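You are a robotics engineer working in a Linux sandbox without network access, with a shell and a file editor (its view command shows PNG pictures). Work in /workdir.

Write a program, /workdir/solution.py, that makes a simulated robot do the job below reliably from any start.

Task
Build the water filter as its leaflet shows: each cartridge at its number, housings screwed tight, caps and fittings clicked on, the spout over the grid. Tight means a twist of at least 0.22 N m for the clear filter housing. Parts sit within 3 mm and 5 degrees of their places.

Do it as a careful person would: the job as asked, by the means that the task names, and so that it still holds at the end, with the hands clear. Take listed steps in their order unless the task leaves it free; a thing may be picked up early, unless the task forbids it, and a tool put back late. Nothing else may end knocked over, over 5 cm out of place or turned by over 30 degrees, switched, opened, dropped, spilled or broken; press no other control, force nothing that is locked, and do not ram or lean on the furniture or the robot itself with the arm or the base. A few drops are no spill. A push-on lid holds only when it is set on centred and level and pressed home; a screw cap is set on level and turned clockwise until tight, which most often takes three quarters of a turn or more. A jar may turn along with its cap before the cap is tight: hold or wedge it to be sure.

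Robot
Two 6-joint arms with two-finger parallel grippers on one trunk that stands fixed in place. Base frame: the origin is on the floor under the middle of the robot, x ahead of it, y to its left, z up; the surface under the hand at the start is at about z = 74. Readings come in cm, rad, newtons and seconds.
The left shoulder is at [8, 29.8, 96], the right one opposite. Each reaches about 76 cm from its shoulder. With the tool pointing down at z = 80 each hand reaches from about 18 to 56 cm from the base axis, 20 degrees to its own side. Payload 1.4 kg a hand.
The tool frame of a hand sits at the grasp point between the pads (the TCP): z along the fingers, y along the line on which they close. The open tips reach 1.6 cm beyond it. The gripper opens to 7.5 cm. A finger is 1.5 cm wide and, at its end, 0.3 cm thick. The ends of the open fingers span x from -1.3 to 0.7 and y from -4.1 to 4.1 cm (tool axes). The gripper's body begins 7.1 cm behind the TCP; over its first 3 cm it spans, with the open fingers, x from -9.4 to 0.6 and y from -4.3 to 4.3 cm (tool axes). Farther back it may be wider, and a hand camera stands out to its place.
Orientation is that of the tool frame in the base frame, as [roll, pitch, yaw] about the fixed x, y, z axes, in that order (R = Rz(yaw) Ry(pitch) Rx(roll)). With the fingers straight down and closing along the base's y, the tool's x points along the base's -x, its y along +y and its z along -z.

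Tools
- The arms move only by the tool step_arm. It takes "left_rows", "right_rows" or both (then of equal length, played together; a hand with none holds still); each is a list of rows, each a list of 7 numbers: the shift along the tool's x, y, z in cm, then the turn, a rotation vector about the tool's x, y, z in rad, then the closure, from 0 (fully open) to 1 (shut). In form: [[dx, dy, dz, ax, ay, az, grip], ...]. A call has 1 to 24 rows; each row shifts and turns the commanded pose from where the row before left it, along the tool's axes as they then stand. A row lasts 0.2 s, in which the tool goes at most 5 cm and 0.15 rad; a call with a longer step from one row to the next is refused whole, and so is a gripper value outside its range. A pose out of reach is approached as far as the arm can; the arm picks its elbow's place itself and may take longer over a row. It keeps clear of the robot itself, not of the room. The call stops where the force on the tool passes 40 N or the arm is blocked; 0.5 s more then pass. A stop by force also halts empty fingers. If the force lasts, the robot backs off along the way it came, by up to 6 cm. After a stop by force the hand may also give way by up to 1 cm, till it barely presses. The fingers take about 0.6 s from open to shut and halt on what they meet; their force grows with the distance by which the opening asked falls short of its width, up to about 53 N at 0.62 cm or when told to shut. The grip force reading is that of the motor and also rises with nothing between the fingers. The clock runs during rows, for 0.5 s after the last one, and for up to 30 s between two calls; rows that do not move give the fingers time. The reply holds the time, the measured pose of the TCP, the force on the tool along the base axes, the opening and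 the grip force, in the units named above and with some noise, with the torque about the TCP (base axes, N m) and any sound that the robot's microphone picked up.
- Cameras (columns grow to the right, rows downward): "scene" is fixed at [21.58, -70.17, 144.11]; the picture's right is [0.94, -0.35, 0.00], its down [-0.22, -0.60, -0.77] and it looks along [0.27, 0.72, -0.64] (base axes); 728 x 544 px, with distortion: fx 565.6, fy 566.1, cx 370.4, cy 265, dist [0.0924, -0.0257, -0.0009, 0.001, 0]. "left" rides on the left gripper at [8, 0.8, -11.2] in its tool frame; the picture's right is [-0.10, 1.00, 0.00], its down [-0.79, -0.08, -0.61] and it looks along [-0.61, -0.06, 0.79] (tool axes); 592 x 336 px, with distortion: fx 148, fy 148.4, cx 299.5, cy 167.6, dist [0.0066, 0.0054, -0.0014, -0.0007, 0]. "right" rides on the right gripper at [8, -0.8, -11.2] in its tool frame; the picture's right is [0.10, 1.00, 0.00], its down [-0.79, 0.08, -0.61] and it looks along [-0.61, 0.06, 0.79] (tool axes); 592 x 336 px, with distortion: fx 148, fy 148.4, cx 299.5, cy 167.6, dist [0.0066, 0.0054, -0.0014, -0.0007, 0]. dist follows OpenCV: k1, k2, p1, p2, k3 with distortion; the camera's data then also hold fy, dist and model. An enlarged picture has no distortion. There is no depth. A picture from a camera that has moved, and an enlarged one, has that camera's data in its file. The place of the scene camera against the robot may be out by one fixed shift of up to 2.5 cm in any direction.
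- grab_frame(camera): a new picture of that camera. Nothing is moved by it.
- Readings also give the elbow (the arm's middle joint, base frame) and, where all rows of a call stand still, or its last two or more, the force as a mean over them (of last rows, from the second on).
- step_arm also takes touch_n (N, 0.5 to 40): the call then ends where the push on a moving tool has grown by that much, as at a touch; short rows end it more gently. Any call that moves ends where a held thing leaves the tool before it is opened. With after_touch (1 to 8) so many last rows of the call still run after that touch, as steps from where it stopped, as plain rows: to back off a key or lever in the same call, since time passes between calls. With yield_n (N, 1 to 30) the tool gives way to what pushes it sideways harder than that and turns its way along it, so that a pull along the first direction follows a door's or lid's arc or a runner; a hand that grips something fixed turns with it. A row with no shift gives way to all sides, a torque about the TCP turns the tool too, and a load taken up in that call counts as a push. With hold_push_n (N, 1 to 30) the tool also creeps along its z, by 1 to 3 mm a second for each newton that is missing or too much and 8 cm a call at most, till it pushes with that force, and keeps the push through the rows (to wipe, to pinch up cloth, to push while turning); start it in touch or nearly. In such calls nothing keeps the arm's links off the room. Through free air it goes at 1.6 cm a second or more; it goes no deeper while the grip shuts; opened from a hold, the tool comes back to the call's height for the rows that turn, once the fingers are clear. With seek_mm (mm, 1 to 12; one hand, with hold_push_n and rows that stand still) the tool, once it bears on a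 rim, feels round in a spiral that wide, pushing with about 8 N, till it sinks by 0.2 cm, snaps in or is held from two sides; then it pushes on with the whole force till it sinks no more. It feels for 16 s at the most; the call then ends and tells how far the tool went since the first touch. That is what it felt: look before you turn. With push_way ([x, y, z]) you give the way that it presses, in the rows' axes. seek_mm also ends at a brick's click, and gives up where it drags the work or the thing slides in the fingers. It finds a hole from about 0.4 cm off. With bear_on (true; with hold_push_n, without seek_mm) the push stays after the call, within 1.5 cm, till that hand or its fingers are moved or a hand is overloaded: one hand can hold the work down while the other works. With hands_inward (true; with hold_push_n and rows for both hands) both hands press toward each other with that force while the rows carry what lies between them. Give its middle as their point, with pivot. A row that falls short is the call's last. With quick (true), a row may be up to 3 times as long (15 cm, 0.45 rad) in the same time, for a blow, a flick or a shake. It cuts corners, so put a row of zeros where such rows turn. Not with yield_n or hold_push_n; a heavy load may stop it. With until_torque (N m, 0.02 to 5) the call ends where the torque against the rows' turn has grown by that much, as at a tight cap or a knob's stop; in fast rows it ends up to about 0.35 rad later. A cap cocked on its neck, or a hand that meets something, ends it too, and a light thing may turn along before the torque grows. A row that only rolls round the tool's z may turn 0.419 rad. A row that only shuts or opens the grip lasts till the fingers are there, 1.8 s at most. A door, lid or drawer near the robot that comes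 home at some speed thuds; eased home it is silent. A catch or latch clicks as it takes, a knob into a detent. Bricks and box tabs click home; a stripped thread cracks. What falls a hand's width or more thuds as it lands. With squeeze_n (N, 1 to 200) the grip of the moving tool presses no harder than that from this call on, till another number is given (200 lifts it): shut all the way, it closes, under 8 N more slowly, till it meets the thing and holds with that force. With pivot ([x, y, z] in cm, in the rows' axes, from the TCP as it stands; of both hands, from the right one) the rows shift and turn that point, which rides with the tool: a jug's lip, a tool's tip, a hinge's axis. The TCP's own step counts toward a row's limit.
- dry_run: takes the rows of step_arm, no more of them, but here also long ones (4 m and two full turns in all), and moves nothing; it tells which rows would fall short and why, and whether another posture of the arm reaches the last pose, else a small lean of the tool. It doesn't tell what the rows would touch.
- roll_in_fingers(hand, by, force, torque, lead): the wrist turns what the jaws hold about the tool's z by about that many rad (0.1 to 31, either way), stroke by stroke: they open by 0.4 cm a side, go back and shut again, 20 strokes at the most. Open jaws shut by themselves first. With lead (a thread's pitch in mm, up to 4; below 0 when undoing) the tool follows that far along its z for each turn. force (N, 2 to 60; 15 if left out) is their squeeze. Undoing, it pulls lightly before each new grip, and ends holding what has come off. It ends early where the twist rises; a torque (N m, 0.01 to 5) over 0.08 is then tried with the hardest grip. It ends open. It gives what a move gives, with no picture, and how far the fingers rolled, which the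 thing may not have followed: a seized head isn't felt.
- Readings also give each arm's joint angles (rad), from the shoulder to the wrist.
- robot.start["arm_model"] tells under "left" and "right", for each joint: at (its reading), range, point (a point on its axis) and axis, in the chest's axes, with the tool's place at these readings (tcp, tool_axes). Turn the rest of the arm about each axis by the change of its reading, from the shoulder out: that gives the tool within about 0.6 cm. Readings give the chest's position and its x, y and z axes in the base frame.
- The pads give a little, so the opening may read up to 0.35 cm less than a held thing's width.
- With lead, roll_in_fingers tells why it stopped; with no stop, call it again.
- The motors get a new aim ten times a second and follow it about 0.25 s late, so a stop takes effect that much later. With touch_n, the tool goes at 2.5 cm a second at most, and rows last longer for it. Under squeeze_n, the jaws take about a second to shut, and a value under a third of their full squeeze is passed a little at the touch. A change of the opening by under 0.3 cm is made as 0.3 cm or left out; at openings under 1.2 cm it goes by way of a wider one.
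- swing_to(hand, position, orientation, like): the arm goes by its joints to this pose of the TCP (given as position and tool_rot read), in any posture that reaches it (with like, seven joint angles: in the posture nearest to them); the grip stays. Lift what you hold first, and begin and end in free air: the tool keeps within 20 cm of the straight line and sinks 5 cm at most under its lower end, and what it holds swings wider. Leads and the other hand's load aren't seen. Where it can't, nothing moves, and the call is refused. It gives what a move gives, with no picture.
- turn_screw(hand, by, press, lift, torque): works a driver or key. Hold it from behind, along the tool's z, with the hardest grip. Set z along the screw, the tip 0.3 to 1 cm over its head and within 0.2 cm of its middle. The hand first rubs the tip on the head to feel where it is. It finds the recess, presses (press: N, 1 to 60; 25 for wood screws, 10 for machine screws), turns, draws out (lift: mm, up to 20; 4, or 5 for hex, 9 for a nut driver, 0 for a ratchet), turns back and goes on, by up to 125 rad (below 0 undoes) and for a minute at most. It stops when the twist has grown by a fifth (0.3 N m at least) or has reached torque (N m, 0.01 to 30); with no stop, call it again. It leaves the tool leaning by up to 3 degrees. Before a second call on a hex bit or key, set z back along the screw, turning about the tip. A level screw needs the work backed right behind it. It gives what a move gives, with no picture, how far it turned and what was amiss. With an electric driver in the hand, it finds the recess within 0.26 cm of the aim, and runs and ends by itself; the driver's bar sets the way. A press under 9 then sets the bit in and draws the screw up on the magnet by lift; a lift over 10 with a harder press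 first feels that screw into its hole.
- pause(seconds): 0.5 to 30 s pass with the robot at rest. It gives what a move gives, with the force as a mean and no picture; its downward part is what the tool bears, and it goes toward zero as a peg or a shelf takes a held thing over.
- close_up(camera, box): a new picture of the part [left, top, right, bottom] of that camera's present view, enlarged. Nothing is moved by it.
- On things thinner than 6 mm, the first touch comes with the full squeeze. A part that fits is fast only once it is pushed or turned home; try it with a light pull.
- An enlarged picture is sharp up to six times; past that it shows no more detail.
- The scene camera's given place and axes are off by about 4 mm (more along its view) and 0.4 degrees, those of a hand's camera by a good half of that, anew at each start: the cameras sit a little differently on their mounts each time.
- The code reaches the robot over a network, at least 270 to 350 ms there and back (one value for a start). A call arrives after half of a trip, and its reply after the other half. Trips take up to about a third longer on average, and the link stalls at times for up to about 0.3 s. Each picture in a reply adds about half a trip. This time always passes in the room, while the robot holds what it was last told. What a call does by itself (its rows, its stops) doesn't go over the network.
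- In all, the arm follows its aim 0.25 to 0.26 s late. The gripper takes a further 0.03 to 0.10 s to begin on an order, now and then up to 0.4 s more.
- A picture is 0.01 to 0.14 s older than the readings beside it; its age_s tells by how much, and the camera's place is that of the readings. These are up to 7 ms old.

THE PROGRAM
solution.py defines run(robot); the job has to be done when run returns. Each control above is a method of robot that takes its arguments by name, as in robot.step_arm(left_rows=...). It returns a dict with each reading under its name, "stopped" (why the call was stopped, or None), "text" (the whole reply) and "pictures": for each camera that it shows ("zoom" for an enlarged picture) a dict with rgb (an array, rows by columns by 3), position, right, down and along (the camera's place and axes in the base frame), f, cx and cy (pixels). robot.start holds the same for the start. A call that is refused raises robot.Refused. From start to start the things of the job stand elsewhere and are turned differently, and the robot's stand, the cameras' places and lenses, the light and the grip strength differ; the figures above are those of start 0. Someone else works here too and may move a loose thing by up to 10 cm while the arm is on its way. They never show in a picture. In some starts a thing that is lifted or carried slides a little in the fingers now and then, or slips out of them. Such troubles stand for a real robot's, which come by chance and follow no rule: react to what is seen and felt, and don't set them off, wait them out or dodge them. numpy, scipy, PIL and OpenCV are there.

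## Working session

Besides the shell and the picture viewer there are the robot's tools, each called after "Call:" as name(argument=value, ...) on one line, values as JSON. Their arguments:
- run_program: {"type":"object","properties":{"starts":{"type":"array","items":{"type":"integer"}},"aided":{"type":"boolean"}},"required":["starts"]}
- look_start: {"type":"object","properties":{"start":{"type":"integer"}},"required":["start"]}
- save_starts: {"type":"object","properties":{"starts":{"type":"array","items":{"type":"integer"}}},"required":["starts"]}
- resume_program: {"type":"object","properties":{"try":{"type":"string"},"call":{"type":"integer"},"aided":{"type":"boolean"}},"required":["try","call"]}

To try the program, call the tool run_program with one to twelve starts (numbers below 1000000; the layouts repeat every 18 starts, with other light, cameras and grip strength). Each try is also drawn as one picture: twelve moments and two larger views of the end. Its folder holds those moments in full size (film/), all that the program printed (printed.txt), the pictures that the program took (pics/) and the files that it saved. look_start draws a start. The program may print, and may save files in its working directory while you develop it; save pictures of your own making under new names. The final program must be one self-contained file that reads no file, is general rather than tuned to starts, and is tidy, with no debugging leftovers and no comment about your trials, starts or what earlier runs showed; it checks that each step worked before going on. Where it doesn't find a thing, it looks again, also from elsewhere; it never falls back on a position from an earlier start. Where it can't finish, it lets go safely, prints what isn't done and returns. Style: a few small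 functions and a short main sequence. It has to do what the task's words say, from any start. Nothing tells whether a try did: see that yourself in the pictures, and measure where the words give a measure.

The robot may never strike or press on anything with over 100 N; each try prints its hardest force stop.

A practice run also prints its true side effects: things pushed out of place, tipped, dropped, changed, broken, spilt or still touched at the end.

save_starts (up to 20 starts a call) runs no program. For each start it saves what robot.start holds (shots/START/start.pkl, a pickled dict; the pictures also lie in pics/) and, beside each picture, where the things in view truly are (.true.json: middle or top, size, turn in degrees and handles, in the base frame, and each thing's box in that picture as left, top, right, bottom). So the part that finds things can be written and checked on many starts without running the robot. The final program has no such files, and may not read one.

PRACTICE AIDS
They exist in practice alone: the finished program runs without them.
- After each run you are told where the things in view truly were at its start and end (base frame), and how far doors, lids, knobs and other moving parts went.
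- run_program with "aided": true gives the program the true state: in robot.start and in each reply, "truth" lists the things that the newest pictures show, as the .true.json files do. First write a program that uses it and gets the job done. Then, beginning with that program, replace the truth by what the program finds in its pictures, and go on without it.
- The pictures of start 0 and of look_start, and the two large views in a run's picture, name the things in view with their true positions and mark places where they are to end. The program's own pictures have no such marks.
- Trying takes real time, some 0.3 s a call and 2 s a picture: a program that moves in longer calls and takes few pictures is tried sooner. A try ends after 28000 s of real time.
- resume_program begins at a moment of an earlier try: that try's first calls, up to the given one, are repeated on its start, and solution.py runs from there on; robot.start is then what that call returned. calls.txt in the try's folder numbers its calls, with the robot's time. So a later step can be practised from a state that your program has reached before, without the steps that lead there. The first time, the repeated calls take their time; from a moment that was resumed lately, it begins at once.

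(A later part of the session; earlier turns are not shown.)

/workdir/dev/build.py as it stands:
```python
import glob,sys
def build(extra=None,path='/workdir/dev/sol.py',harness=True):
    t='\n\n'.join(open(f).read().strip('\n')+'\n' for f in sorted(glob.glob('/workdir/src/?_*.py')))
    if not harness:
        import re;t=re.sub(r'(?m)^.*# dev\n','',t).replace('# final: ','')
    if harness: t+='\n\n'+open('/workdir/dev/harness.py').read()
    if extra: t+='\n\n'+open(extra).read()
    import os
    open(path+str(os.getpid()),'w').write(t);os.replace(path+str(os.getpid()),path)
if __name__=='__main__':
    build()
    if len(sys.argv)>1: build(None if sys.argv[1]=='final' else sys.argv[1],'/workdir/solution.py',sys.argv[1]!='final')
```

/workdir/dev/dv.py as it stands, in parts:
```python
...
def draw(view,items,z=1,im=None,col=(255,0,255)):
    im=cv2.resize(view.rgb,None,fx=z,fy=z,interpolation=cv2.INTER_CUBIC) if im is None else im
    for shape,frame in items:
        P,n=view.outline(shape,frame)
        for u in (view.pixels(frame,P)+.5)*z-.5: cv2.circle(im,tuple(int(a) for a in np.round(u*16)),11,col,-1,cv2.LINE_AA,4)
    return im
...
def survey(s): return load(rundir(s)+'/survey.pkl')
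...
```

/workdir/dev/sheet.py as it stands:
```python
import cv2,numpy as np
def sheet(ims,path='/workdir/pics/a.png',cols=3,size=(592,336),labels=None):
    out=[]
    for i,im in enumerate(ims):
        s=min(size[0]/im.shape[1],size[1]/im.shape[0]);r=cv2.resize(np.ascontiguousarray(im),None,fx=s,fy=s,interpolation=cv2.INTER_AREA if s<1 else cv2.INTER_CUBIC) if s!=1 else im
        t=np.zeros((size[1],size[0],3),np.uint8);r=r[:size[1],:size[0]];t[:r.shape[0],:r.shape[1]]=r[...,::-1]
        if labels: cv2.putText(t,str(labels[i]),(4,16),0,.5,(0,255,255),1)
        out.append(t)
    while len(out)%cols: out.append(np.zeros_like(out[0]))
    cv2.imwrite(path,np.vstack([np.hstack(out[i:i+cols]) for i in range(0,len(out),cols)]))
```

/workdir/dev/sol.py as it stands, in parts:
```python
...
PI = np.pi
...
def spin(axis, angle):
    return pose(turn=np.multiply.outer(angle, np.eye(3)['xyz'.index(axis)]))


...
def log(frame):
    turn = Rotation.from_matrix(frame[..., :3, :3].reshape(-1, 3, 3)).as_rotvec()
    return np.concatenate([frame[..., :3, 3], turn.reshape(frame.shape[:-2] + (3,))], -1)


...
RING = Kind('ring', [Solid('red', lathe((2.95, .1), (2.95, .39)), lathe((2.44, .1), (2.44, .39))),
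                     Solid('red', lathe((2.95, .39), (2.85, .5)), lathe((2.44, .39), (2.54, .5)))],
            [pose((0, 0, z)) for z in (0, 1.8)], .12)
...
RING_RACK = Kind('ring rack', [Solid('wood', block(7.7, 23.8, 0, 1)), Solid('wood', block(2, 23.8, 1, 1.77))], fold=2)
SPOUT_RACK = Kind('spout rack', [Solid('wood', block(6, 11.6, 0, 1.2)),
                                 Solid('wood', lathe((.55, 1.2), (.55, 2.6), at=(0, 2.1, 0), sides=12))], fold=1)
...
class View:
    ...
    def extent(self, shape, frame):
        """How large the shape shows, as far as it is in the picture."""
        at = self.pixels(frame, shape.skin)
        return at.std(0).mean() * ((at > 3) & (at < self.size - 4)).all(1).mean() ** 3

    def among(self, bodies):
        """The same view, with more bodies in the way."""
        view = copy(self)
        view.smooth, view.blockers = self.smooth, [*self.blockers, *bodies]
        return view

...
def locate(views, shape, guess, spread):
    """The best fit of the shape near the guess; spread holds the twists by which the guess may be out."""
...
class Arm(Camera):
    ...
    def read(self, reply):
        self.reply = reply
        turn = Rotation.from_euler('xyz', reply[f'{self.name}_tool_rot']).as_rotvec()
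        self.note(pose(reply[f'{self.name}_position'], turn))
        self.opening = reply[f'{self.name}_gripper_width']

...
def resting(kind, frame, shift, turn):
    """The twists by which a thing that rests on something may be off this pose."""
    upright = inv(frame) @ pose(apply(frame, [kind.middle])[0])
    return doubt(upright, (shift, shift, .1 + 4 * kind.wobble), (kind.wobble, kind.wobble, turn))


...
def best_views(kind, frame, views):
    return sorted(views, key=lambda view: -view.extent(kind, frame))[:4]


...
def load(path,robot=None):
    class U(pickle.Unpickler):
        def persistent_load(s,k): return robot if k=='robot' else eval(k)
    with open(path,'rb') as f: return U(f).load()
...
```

View /workdir/pics/a.png

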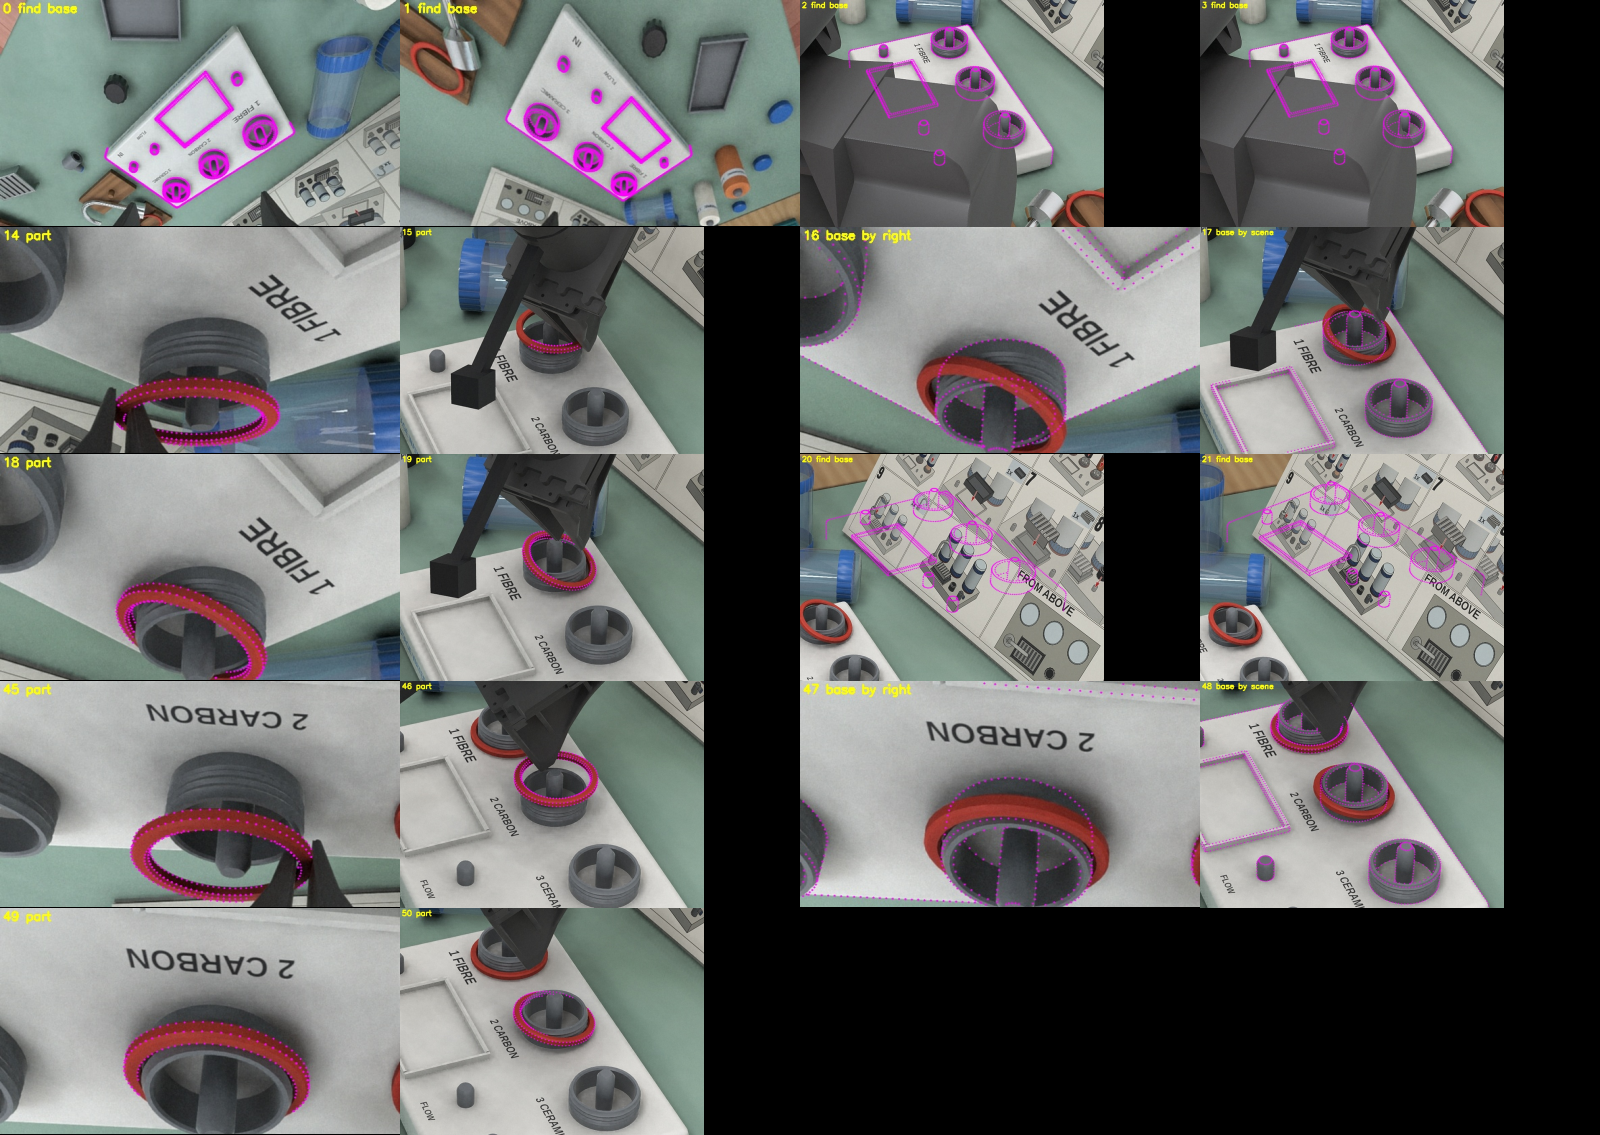

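```bash
cd /workdir/runs && for s in 17 2 5; do echo "--- $s"; grep -E "^==|plan|off 0|misfit|SETBACK|grasp|down|  at " 026_start$s/trace.txt | cut -c1-150 | head -52; done; sed -n '/^9[0-9] /p;/^15[3-9] /p' 026_start0/calls.log | cut -c1-170
```

```text
--- 17
== 0 ring 0 c 71 t 151.2
  plan right 3.75 1.87  lean 13.0 14.0
   at [ 1.59 -0.21 -2.17] 
   grasp 0.46 0.5
   off 0 [ 0.31 -1.25 -0.61] [-0.3 -0.2  0.5] c 90
  misfit [0.2  0.55 0.71]
== 1 ring 0 c 97 t 211.2
  plan right 4.48 2.6  lean 1.0 0.0
   at [ 0.4   0.71 -0.98] 
   grasp 0.53 0.5
   off 0 [-0.15  2.77 -1.46] [ 0.7 -0.  -0. ] c 115
  misfit [0.38 1.47 1.4 ]
== 2 ring 0 c 121 t 259.5
  plan right 4.29 2.61  lean 7.0 7.0
   at [0.58 0.58 0.39] 
   grasp 0.48 0.5
   off 0 [-1.43  0.25  0.86] [ 0.1  0.1 -0.2] c 141
  misfit [0.71 0.65 0.44]
== 3 white cartridge 0 c 147 t 307.7
  plan left 2.99 1.2  lean 21.0 21.0
   at [0.54 0.32 0.7 ] 
   grasp 3.7 3.8
   off 0 [ 0.34  0.37 -0.87] [-0.2 -0.5  0.3] c 165
   down [ 0.22 -0.78  0.62] [-0.9 -1.2 -0.1] [1.8, -1.1, 10.0] c 169
  misfit [0.64 0.84 1.15]
== 4 black cartridge 0 c 173 t 357.8
  plan left 3.8 1.67  lean 28.0 28.0
   at [ 0.83  0.72 -0.19] 
   grasp 3.63 3.8
   off 0 [0.02 2.35 2.12] [ 0.4 -0.3  0.3] c 193
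   down [ 1.54 -0.81  0.49] [ -0.   -0.8 -59.8] [-6.4, 4.2, 1.6] c 199
  misfit [1.08 0.41 0.42]
== 5 orange cartridge 0 c 204 t 414.2
  plan right 3.75 2.17  lean 27.0 28.0
   at [ 0.97 -1.17  0.8 ] 
   grasp 3.67 3.8
   off 0 [-0.81  2.4   2.06] [ 0.4  0.3 -3.1] c 226
   down [-0.3  -0.08 -0.53] [  0.3   0.7 -48.4] [-2.7, -0.5, 6.5] c 231
  misfit [0.45 0.08 0.18]
== 6 cap 0 c 235 t 484.1
  plan right 4.71 2.79  lean 21.0 21.0
   at [ 0.18 -1.27 -0.37] 
   grasp 2.86 3
   off 0 [ 0.17 -1.15 -3.26] [ 0.2 -0.2  0.7] c 254
   down [1.37 0.16 0.8 ] [  0.4  -0.8 -74.2] [0.1, 1.9, 4.7] c 260
--- 2
== 0 ring 0 c 70 t 135.5
  plan right 5.73 2.71  lean 49.0 49.0
   at [-5.72 -1.22  0.96] 
   grasp 0.41 0.5
   off 0 [ 0.44 -2.43  5.04] [ 0.2 -0.  -0.6] c 89
   off 0 [0.49 1.92 3.25] [0.  0.  0.7] c 95
  misfit [0.55 0.39 0.11]
== 1 ring 0 c 107 t 203.8
  plan right 5.31 2.55  lean 35.0 35.0
   at [0.75 1.21 0.05] 
   grasp 0.5 0.5
   off 0 [ 1.74 -3.31  0.74] [ 2.1 -1.8 -1.6] c 125
   off 0 [-0.15  0.83 -1.19] [-0.1  0.3  0.9] c 131
  misfit [ 0.35 14.94 13.03]
!! SETBACK it does not sit right c 143
== 1 ring 1 c 149 t 270.6
  plan left 7.06 4.65  lean 34.0 42.0
   at [ 0.53 -1.1  -0.05] 
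   grasp 1.13 0.5
!! SETBACK the fingers did not close on it c 158
== 1 ring 2 c 164 t 303.2
  plan left 7.61 5.03  lean 57.0 42.0
   at [ 0.37  0.87 -1.  ] 
   grasp 0.86 0.5
   off 0 [ 0.21 -2.78  4.56] [-0.5 -0.2  0.3] c 181
   off 0 [1.48 0.82 5.41] [ 1.  -0.6  1.6] c 187
   off 0 [-0.02  0.41  3.4 ] [ 0.2  0.1 -0.3] c 193
  misfit [0.44 0.11 0.21]
== 2 ring 0 c 197 t 361.1
  plan right 5.12 2.58  lean 28.0 28.0
   at [-0.18  1.08 -0.22] 
   grasp 0.48 0.5
   off 0 [-1.67  0.73 -2.7 ] [-0.   0.2 -0.5] c 217
  misfit [ 0.39 12.61 10.4 ]
!! SETBACK it does not sit right c 225
== 2 ring 1 c 230 t 425.0
  plan right 6.56 3.95  lean 42.0 35.0
   at [-0.24 -0.04  1.33] 
   grasp 1.08 0.5
!! SETBACK the fingers did not close on it c 237
== 2 ring 2 c 243 t 455.9
  plan right 7.49 4.88  lean 44.0 35.0
   at [-0.31 -1.24 -0.96] 
   grasp 1.08 0.5
!! SETBACK the fingers did not close on it c 254
== 2 ring 3 c 260 t 496.9
!! SETBACK there is no way to hold it c 264
== 2 ring 4 c 269 t 524.1
!! SETBACK there is no way to hold it c 269
== 2 ring 5 c 274 t 535.2
!! SETBACK there is no way to hold it c 274
== 2 ring 6 c 279 t 545.9
--- 5
== 0 ring 0 c 75 t 153.7
  plan right 4.36 1.97  lean 21.0 21.0
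   at [ 1.09  1.52 -1.79] 
   grasp 0.48 0.5
   off 0 [ 5.69 -0.42  4.7 ] [ 0.  -0.2  0. ] c 94
   off 0 [0.74 1.65 4.64] [ 0.3 -0.  -0. ] c 100
   off 0 [-0.66  0.09  5.89] [0.  0.1 0.5] c 106
   off 0 [1.54 1.31 5.35] [-0.5  0.1  0.2] c 112
  misfit [ 0.95 13.79 11.96]
!! SETBACK it does not sit right c 119
== 0 ring 1 c 128 t 246.9
  plan left 5.95 4.19  lean 12.0 0.0
   at [ 0.8  -0.28 -1.86] 
   grasp 0.94 0.5
!! SETBACK the fingers did not close on it c 135
== 0 ring 2 c 144 t 282.6
  plan left 5.35 3.59  lean 11.0 0.0
   at [-1.54  0.82 -0.3 ] 
   grasp 0.94 0.5
!! SETBACK the fingers did not close on it c 154
== 0 ring 3 c 163 t 327.2
  plan left 6.09 4.33  lean 13.0 0.0
   at [ 0.6  -0.49  0.43] 
   grasp 0.94 0.5
!! SETBACK the fingers did not close on it c 172
== 0 ring 4 c 181 t 368.0
!! SETBACK there is no way to hold it c 185
== 0 ring 5 c 193 t 397.0
!! SETBACK there is no way to hold it c 193
== 0 ring 6 c 201 t 412.5
!! SETBACK there is no way to hold it c 201
92 195.1 step_arm right rows 1 {} p [53.91, 7.41, 80.07] F [-2.1, -1.4, 1.1] w 0.52 None | 
93 196.1 step_arm right rows 1 {} p [53.9, 7.42, 80.0] F [1.2, -0.6, 2.0] w 0.52 None | 
94 197.1 step_arm right rows 1 {} p [53.92, 7.42, 79.93] F [1.9, 0.6, 1.3] w 0.52 None | 
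95 198.1 step_arm right rows 1 {} p [53.94, 7.46, 79.9] F [-5.2, -6.5, 1.5] w 0.52 None | 
96 199.1 step_arm right rows 1 {} p [53.94, 7.49, 79.89] F [-3.8, -5.1, 1.1] w 0.52 None | 
97 200.1 step_arm right rows 1 {} p [53.93, 7.49, 79.89] F [-3.8, -6.6, 1.3] w 0.52 None | 
98 201.2 step_arm right rows 1 {} p [53.89, 7.48, 79.85] F [1.9, -0.5, 1.1] w 0.52 None | 
99 202.4 step_arm right rows 1 {'squeeze_n': 200} p [54.21, 7.05, 79.85] F [-4.5, -7.6, 2.0] w 1.78 None | 
153 298.6 step_arm right rows 4 {'touch_n': 16} p [52.32, 3.46, 80.2] F [-0.2, 0.6, 12.4] w 0.5 None | 
156 301.4 step_arm right rows 1 {} p [52.38, 3.59, 80.21] F [-6.5, -6.0, 8.5] w 0.5 None | 
157 302.4 step_arm right rows 1 {} p [52.36, 3.61, 80.22] F [-5.5, -5.3, 7.4] w 0.5 None | 
158 303.4 step_arm right rows 1 {} p [52.33, 3.65, 80.23] F [0.2, -1.0, 9.3] w 0.5 None | 
159 304.6 step_arm right rows 1 {'squeeze_n': 200} p [52.39, 3.94, 79.75] F [-4.9, -5.6, 1.3] w 1.82 None | 
```

```bash
cd /workdir/runs && sed -n '/^\(8[0-9]\|9[0-9]\|1[01][0-9]\) /p' 026_start5/calls.log | cut -c1-130; sed -n '/^\(8[0-9]\|9[0-1]\) /p' 026_start0/calls.log | cut -c1-130; grep -n "== 0 ring 0" -A32 026_start5/trace.txt | cut -c1-120
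```

```text
80 180.5 step_arm right rows 1 {'squeeze_n': 200} p [52.85, -14.5, 85.63] F [3.6, 1.9, 0.8] w 1.78 None | 
81 184.4 step_arm right rows 15 {} p [51.1, -17.01, 82.13] F [-0.5, -0.3, 1.4] w 1.78 None | 
83 187.8 step_arm right rows 5 {'touch_n': 18} p [51.74, -16.94, 77.93] F [-0.9, 0.2, 12.4] w 1.76 None | 
84 189.0 step_arm right rows 2 {'touch_n': 18} p [51.76, -16.98, 77.85] F [-4.5, -1.2, 14.0] w 1.78 None | 
85 190.3 step_arm right rows 2 {'touch_n': 18} p [51.72, -16.83, 77.83] F [-2.5, -1.4, 17.3] w 1.76 None | 
86 192.3 step_arm right rows 1 {'squeeze_n': 30} p [51.91, -17.13, 77.82] F [-5.5, -1.8, 15.9] w 0.48 None | 
87 194.5 step_arm right rows 4 {'touch_n': 18} p [52.47, -16.68, 80.2] F [0.3, -0.2, -1.6] w 0.48 None | 
89 199.8 step_arm right rows 19 {} p [44.11, 11.97, 83.89] F [4.2, 5.3, -1.0] w 0.38 None | 
92 204.3 step_arm right rows 7 {} p [45.21, 13.33, 82.73] F [0.4, 1.2, 0.1] w 0.38 None | 
95 207.8 step_arm right rows 3 {'touch_n': 16} p [44.83, 13.35, 84.14] F [-1.0, -1.2, -0.5] w 0.38 None | 
98 211.5 step_arm right rows 3 {'touch_n': 16} p [44.82, 13.42, 82.73] F [-0.8, -1.6, 2.0] w 0.38 None | 
101 214.9 step_arm right rows 3 {'touch_n': 16} p [44.93, 13.3, 83.88] F [0.3, -0.2, -2.2] w 0.38 None | 
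104 218.3 step_arm right rows 3 {'touch_n': 16} p [44.79, 13.08, 82.86] F [-0.3, 0.0, 0.9] w 0.38 None | 
107 221.7 step_arm right rows 3 {'touch_n': 16} p [44.93, 13.23, 83.93] F [0.6, 0.0, -1.6] w 0.38 None | 
110 225.1 step_arm right rows 3 {'touch_n': 16} p [44.94, 13.2, 82.81] F [0.4, -0.8, 2.1] w 0.38 None | 
113 228.0 step_arm right rows 1 {} p [44.95, 13.2, 82.7] F [-0.1, 0.5, 1.3] w 0.38 None | 
114 229.1 step_arm right rows 1 {} p [44.82, 13.02, 82.24] F [2.2, 0.9, 0.8] w 0.38 None | 
115 230.3 step_arm right rows 1 {'squeeze_n': 200} p [44.91, 13.12, 82.37] F [1.8, 1.2, 0.5] w 1.68 None | 
116 232.9 step_arm right rows 4 {'touch_n': 18} p [43.98, 12.54, 85.97] F [0.1, 0.4, -2.5] w 1.68 None | 
80 176.8 step_arm right rows 4 {'touch_n': 18} p [58.65, -22.47, 76.73] F [-5.3, -1.6, 5.7] w 1.8 None | 
81 178.0 step_arm right rows 2 {'touch_n': 18} p [58.71, -22.43, 76.63] F [-2.9, -1.8, 12.2] w 1.8 None | 
82 179.2 step_arm right rows 2 {'touch_n': 18} p [58.75, -22.45, 76.54] F [-7.3, -2.8, 13.9] w 1.8 None | 
83 181.3 step_arm right rows 1 {'squeeze_n': 30} p [58.89, -22.38, 76.07] F [-2.8, -0.8, 5.2] w 0.5 None | 
84 183.5 step_arm right rows 4 {'touch_n': 18} p [58.26, -22.71, 78.52] F [0.4, -0.3, -3.0] w 0.52 None | 
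86 188.9 step_arm right rows 19 {} p [54.2, 7.57, 82.39] F [-1.7, -2.3, 0.7] w 0.52 None | 
89 192.5 step_arm right rows 6 {} p [53.96, 7.2, 80.21] F [-0.7, -0.2, 1.2] w 0.52 None | 
28:== 0 ring 0 c 75 t 153.7
29-  inspect #6 ring sup 0.92 n 409 ov 0.67 d [-0.4  1.6 -2.1] mm tilt 1.2
30-  plan right 4.36 1.97  lean 21.0 21.0
31-  part #8 ring sup 0.90 n 392 d [-0.2 -2.   0.4] mm tilt 0.2
32-   at [ 1.09  1.52 -1.79] 
33-   grasp 0.48 0.5
34-  part #9 ring sup 0.91 n 299 d [-0.1 -1.2 -1.2] mm tilt 1.0
35-  base by right #10  sup 0.74 n 365 d [1.4 3.8 2.4] mm tilt 0.2
36-  base by scene #11  sup 0.64 n 516 d [-7.8 11.9  8.9] mm tilt 0.2
37-  part #12 ring sup 0.77 n 505 d [-0.2 -0.8 -1.8] mm tilt 9.8
38-   off 2 [-9.17 -4.86 14.66] [-2.9  9.9  0.8] c 91
39-  base by right #14  sup 0.68 n 223 d [-2.2 -1.9 -2. ] mm tilt 0.1
40-  base by scene #15  sup 0.60 n 443 d [-5.7 13.7 10.9] mm tilt 0.2
41-  part #16 ring sup 0.85 n 586 d [ 0.9  0.9 -0. ] mm tilt 0.4
42-   off 0 [ 5.69 -0.42  4.7 ] [ 0.  -0.2  0. ] c 94
43-  base by right #18  sup 0.70 n 310 d [ 0.2 -0.2  1.2] mm tilt 0.1
44-  base by scene #19  sup 0.28 n 221 d [-0.8 10.1 -3.1] mm tilt 0.1
45-  base by scene #20  sup 0.63 n 505 d [-5.6 15.   8.9] mm tilt 0.2
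46-  part #21 ring sup 0.83 n 587 d [-1.2 -1.1 -0.2] mm tilt 0.7
47-   off 2 [-0.77 -0.54 17.25] [-0.4  0.5 -0.3] c 97
48-  base by right #23  sup 0.67 n 242 d [ 0.4 -0.4 -1.5] mm tilt 0.1
49-  base by scene #24  sup 0.63 n 482 d [-6.4 14.1 11.5] mm tilt 0.2
50-  part #25 ring sup 0.84 n 572 d [ 0.1  0.2 -0.1] mm tilt 0.3
51-   off 0 [0.74 1.65 4.64] [ 0.3 -0.  -0. ] c 100
52-  base by right #27  sup 0.70 n 301 d [ 0.9 -1.2  2.2] mm tilt 0.1
53-  base by scene #28  sup 0.62 n 478 d [-7.  16.1  8.6] mm tilt 0.2
54-  part #29 ring sup 0.84 n 588 d [-0.3 -0.8 -0.5] mm tilt 0.3
55-   off 2 [ 0.15  1.02 13.5 ] [-0.  -0.2  0.5] c 103
56-  base by right #31  sup 0.68 n 250 d [-0.3 -0.3 -2.1] mm tilt 0.0
57-  base by scene #32  sup 0.62 n 478 d [-6.7 16.6 10.7] mm tilt 0.2
58-  part #33 ring sup 0.84 n 573 d [ 0.4  0.  -0. ] mm tilt 0.1
59-   off 0 [-0.66  0.09  5.89] [0.  0.1 0.5] c 106
60-  base by right #35  sup 0.70 n 307 d [0.1 1.  1.8] mm tilt 0.1
```

```bash
cd /workdir/dev; cat > /tmp/q1.py <<'E'
exec(open('/workdir/dev/dv.py').read())
for s in range(18):
    p=pickle.load(open(f'/workdir/shots/{s}/start.pkl','rb'))['pictures']['scene'];print(s,np.round(p['position']),np.round(p['f']),end=' | ')
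ims=[]
for r,ids in(('026_start5',(6,7,8,9)),('026_start0',(4,5,6,7))):
    ims+=[cv2.imread(f'/workdir/runs/{r}/shot{i:03d}.jpg')[...,::-1] for i in ids]
import glob
for r in('026_start5','026_start0'):
    f=sorted(glob.glob(f'/workdir/runs/{r}/state*.pkl'),key=lambda f:int(f.split('state')[-1][:-4]))[0];b,_,_=load(f)
    rack=[p for p in b.loose if p.shape is RING_RACK][0]
    for i in ((6,8) if r[-1]=='5' else (4,6)):
        tag,vs,shape,g,fr=load(f'/workdir/runs/{r}/fit{i:03d}.pkl');ims.append(draw(vs[0],[(rack.shape,rack.frame)]));print('\n',log(inv(rack.frame)@fr))
sheet(ims,cols=4,size=(400,227))
E
python /tmp/q1.py
```

```text
0 [ 22. -70. 144.] 566.0 | 1 [ 25.  68. 140.] 648.0 | 2 [ 15. -95. 170.] 732.0 | 3 [-20.  77. 140.] 686.0 | 4 [ 15.  -3. 184.] 528.0 | 5 [ 11. -93. 174.] 732.0 | 6 [-12. 126. 208.] 732.0 | 7 [ 11. 147. 172.] 732.0 | 8 [  8.  85. 193.] 732.0 | 9 [  6. -70. 141.] 600.0 | 10 [ 32. -78. 122.] 625.0 | 11 [ -6. -57. 190.] 732.0 | 12 [ 17.  84. 138.] 653.0 | 13 [ 32. -77. 140.] 593.0 | 14 [ 11.  86. 183.] 732.0 | 15 [ 38. -71. 146.] 532.0 | 16 [ 22.  63. 159.] 560.0 | 17 [  6.  38. 166.] 499.0 | 
 [-11.088   6.33    1.953  -0.001  -0.033   2.876]

 [-11.048   6.523   1.996   0.002  -0.029   2.879]

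 [ 0.995  8.081  1.786 -0.015  0.027 -0.401]

 [ 0.976  8.401  1.756 -0.013  0.03  -0.386]
```

View /workdir/pics/a.png

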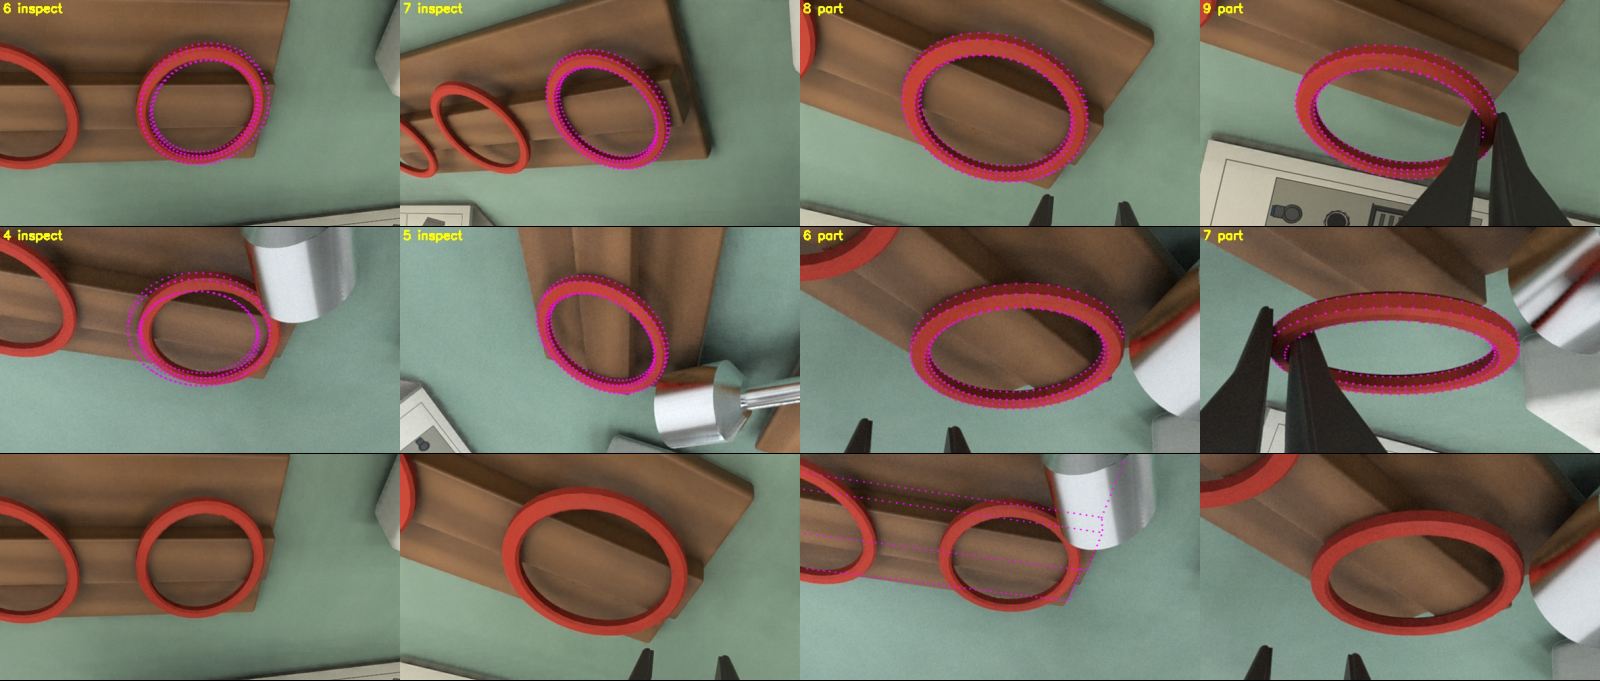

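```bash
cd /workdir/dev; cat f1.py; cat f5.sh; cat > /tmp/q2.py <<'E'
exec(open('/workdir/dev/dv.py').read())
ims=[]
for s in range(18):
    F=load(f'/workdir/dev/found{s}.pkl');rack=[p for p in F if p.shape is RING_RACK][0];sr=[p for p in F if p.shape is SPOUT_RACK][0]
    print(s,*[(inv(rack.frame)@p.frame)[:3,3].round(1) for p in F if p.shape is RING], rack.frame[2,3].round(1))
    S=survey(s);v=max(S['views'],key=lambda v:v.extent(RING_RACK,rack.frame)*v.extent(SPOUT_RACK,sr.frame));ims.append(draw(v,[(rack.shape,rack.frame),(sr.shape,sr.frame)]))
sheet(ims,cols=4,size=(400,227))
E
python /tmp/q2.py
```

```text
exec(open('/workdir/dev/dv.py').read())
G=pickle.load(open('/workdir/dev/gauge.pkl','rb'))
ORDER=[LEAFLET,CARTRIDGES[2],RING_RACK,SPOUT_RACK]+[CAP]*3+[HOUSING]*3+[CARTRIDGES[1],CARTRIDGES[0],GRID,DISH,KNOB,SPOUT,ELBOW]+[RING]*3
def go(s):
    S=survey(s);T=truth(s);views=S['views'];b=S['base'];known=[Body(BASE,b)];t=time.process_time();line=[]
    for v in views:
        a=S['arms'][0 if views.index(v)<7 else 1];tool=v.camera@inv(a.mount)
        v.blockers=[Body(FINGERS[k],tool@pose((0,k*3.75,0))) for k in(-1,1)]
    for kind in ORDER:
        f=find(kind,views,known,b[:2,3]+(1,3),np.array((27,47)))
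        if f is None: line.append(kind.name+' NONE');continue
        known.append(Body(kind,f.frame));m=known[-1].middle
        c=[x for x in T if all(w in x['name'] for w in kind.name.split()) and 'rack' not in kind.name]
        e=min([norm(apply(G[s],[x['centre']])[0]-m) for x in c],default=-1)
        line.append(f'{kind.name[:3]} {'' if e<0 else round(e*10)}/{f.support*100:.0f}/{f.overlap*100:.0f}'+('!!' if e>1 else ''))
    print(s,f'{time.process_time()-t:.0f}s',' '.join(line),flush=True)
    save(f'/workdir/dev/found{s}.pkl',known)
for s in map(int,sys.argv[1:]): go(s)
(python /tmp/f1.py 3 9 10 11 12 0 1 2 4 > /tmp/a1.txt &  python /tmp/f1.py 13 14 15 16 17 5 6 7 8 > /tmp/a2.txt; wait); cat /tmp/a1.txt /tmp/a2.txt | python -c "
import sys,re,numpy as np,collections
D=collections.defaultdict(list)
for l in sys.stdin:
    w=l.split();bad=[]
    for i,(n,v) in enumerate(zip(w[2::2],w[3::2])):
        e,s,o=v.strip('!').split('/');D[n+('R' if i in(2,3) else '')].append((float(e or 'nan'),int(s),int(o)))
        if '!' in v: bad.append(n+' '+v)
    if bad: print(w[0],w[1],bad)
print('; '.join(f'{k} {np.median(v,0)} {np.min(v,0)[1:]}' for k,v in D.items()))
"
0 [0.4 0.2 1.7] [0.3 8.6 1.9] [ 0.6 -8.2  1.9] 73.9
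1 [-0.6  8.7  1.3] [ 1.  -8.3  1.3] [0.1 0.2 1.1] 74.0
2 [0.5 8.5 2.4] [ 0.7 -0.1  2.2] [ 1.3 -8.5  2.1] 73.4
3 [-1.  -7.5  1.5] [1.1 0.8 1.2] [3.1 9.  1.3] 73.9
4 [0.1 7.6 1.8] [ 0.6 -0.8  2. ] [ 0.8 -9.2  2.3] 73.6
5 [0.4 8.5 1.7] [0.1 0.1 1.7] [-0.  -8.4  1.5] 73.8
6 [0.2 0.4 0.9] [-0.1  8.8  1.3] [ 0.6 -8.   1. ] 74.2
7 [0.9 8.9 1.4] [0.4 0.2 1.7] [ 0.  -8.2  1.5] 73.9
8 [-0.1  7.5  1.9] [ 1.2 -9.3  1.6] [ 0.6 -0.9  1.9] 73.6
9 [-0.1  7.   1.6] [ 0.4 -1.5  1.6] [ 0.9 -9.9  1.7] 73.9
10 [-0.3 -9.8  1.2] [0.2 7.1 1.9] [ 5.2 -2.5  1. ] 73.8
11 [0.  8.8 1.5] [ 0.9 -8.   2. ] [0.3 0.5 1.5] 73.7
12 [-0.   6.9  1.6] [-0.  -1.6  1.3] [ 0.1 -9.9  1.4] 73.9
13 [ 0.1 -8.5  1.6] [0.1 0.  1.8] [-0.1  8.4  1.9] 73.8
14 [-0.1  7.3  1.7] [ 1.  -9.7  1.7] [ 0.6 -1.2  1.7] 73.7
15 [-0.1  8.5  1.4] [0.1 0.1 1.5] [ 0.4 -8.3  1.8] 74.1
16 [0.3 8.4 1.7] [ 0.1 -0.   1.5] [ 0.4 -8.4  1.9] 73.8
17 [-0.1  7.1  1.9] [ 0.3 -1.4  1.7] [ 0.7 -9.7  1.8] 73.7
```

View /workdir/pics/a.png

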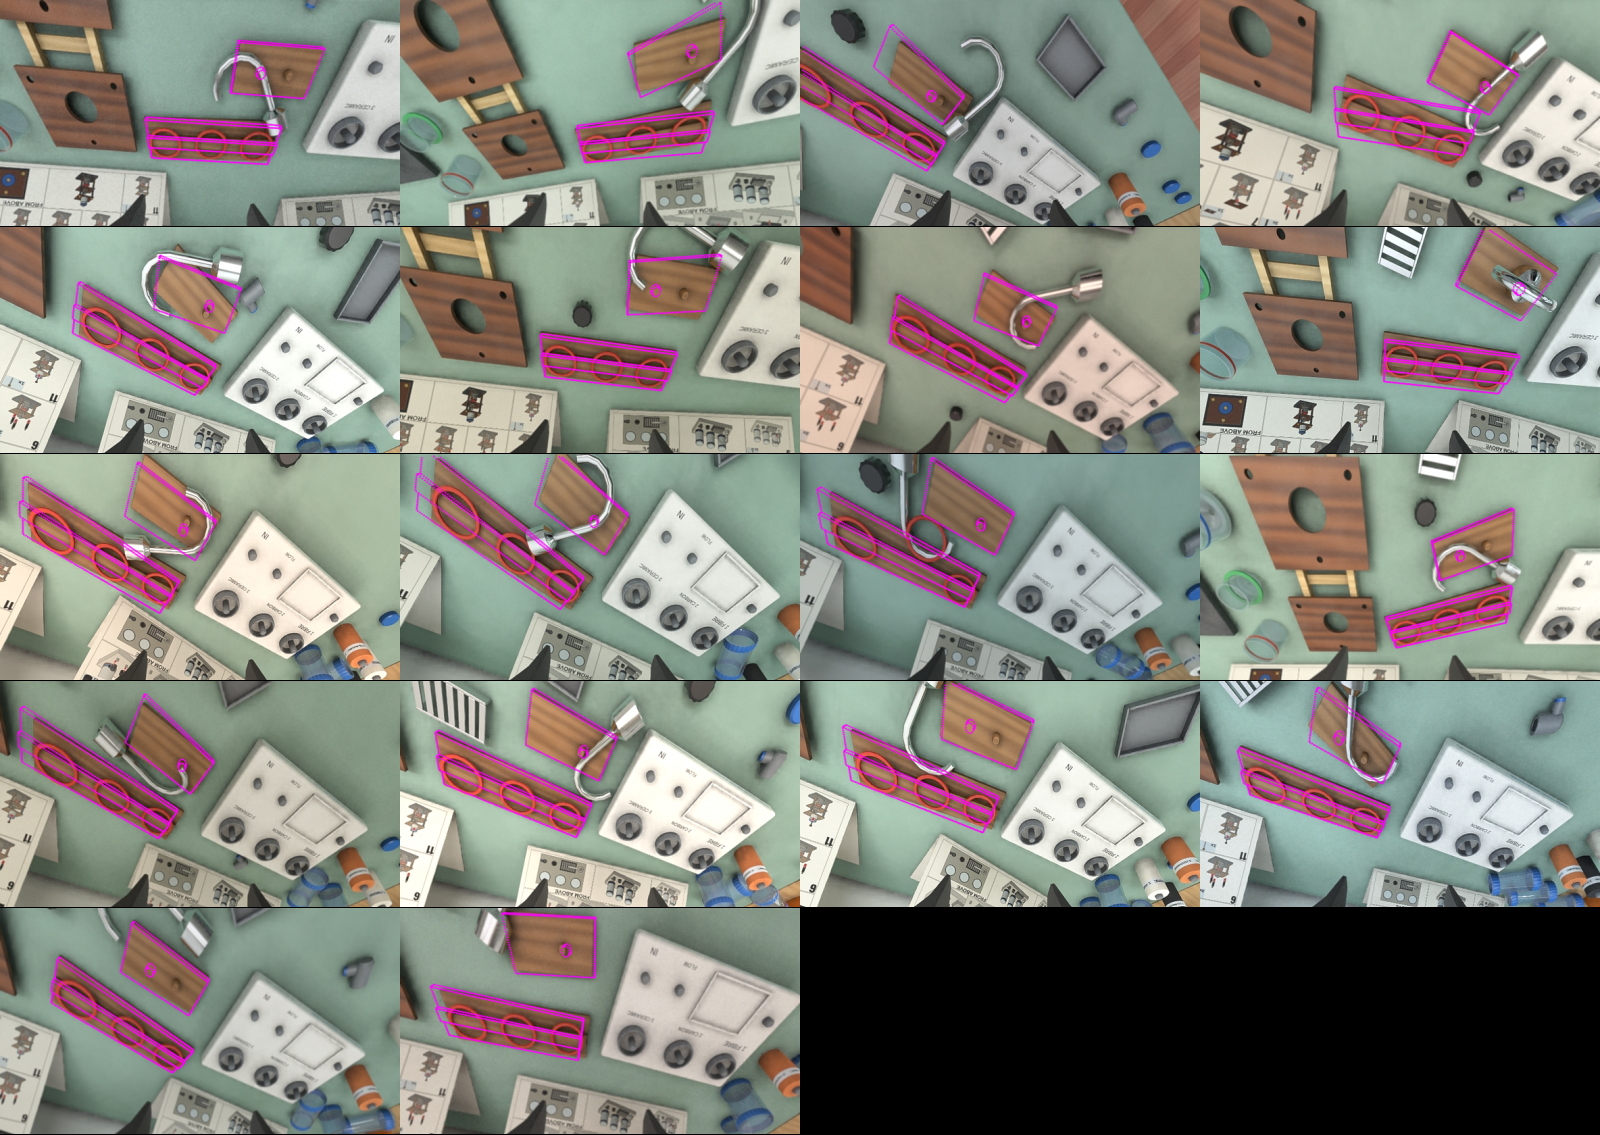

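```bash
cd /workdir/dev; cat > /tmp/q3.py <<'E'
exec(open('/workdir/dev/dv.py').read())
ims=[]
for s in range(18):
    F=load(f'/workdir/dev/found{s}.pkl');rack=[p for p in F if p.shape is RING_RACK][0];sr=[p for p in F if p.shape is SPOUT_RACK][0]
    S=survey(s);views=S['views'];t=time.process_time();out=[]
    for b in (rack,sr):
        kind=b.shape;chosen=[v.among(F[:3]) for v in best_views(kind,b.frame,views)]
        fs=[locate(chosen,kind,f,resting(kind,f,.8,.08)) for f in (b.frame,b.frame@spin('z',PI))]
        f=max(fs,key=lambda f:f.support*f.found);b.frame=f.frame;out+=[round(f.support,2)]
    print(s,*[(inv(rack.frame)@p.frame)[:3,3].round(1) for p in F if p.shape is RING], rack.frame[2,3].round(1),*out,round(time.process_time()-t,1))
    v=max(S['views'],key=lambda v:v.extent(RING_RACK,rack.frame)*v.extent(SPOUT_RACK,sr.frame));ims.append(draw(v,[(rack.shape,rack.frame),(sr.shape,sr.frame)]))
sheet(ims,cols=4,size=(400,227))
E
python /tmp/q3.py
```

```text
0 [0.1 0.  1.9] [-0.  -8.4  2.1] [0.1 8.4 2. ] 73.8 0.7 0.66 1.4
1 [ 0.3 -8.5  1.7] [0.3 8.6 1.9] [0.4 0.1 1.7] 73.4 0.63 0.69 1.3
2 [-0.1 -8.3  2.4] [0.4 0.3 2.1] [0.4 8.7 2. ] 73.5 0.61 0.56 1.4
3 [-0.3  8.4  1.8] [-0.2 -0.2  1.6] [-0.2 -8.6  1.8] 73.6 0.56 0.51 1.5
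4 [-0.4  8.3  2. ] [-0.2 -0.2  2. ] [-0.3 -8.6  2.1] 73.6 0.65 0.39 1.5
5 [ 0.1 -8.4  2. ] [0.3 0.  1.9] [0.4 8.5 1.7] 73.6 0.66 0.7 1.4
6 [0.3 0.3 2. ] [ 0.1 -8.2  2.6] [0.4 8.7 2. ] 73.0 0.58 0.56 1.4
7 [-0.2  8.3  1.8] [-0.3 -0.3  2.1] [-0.4 -8.7  1.8] 73.5 0.57 0.57 1.4
8 [ 0.3 -8.2  2.2] [0.3 8.7 1.9] [0.2 0.3 2.2] 73.3 0.63 0.62 1.4
9 [ 0.2 -8.4  1.8] [0.2 0.1 1.7] [0.2 8.5 1.8] 73.8 0.72 0.65 1.4
10 [-0.5 -8.6  1.6] [-0.2  8.4  2. ] [ 4.9 -1.2  1.6] 73.6 0.7 0.63 1.4
11 [ 0.1 -8.7  1.8] [-0.1  8.1  2.5] [ 0.1 -0.4  1.9] 73.3 0.55 0.63 1.4
12 [ 0.1 -8.3  2.1] [0.4 0.2 1.7] [0.6 8.5 1.8] 73.5 0.59 0.55 1.4
13 [-0.3 -8.5  1.6] [-0.1 -0.1  1.9] [0.  8.4 2. ] 73.7 0.71 0.74 1.4
14 [-0.1  8.4  1.9] [-0.3 -8.6  1.8] [-0.1 -0.2  1.8] 73.6 0.7 0.69 1.4
15 [-0.3  8.5  1.7] [-0.2  0.1  1.8] [ 0.  -8.3  2.1] 73.8 0.69 0.69 1.5
16 [ 0.1 -8.3  1.9] [0.4 0.2 1.6] [0.2 8.6 1.8] 73.8 0.7 0.76 1.5
17 [ 0.1 -8.4  2.4] [0.1 0.  2.1] [0.1 8.4 2.3] 73.2 0.53 0.55 1.4
```

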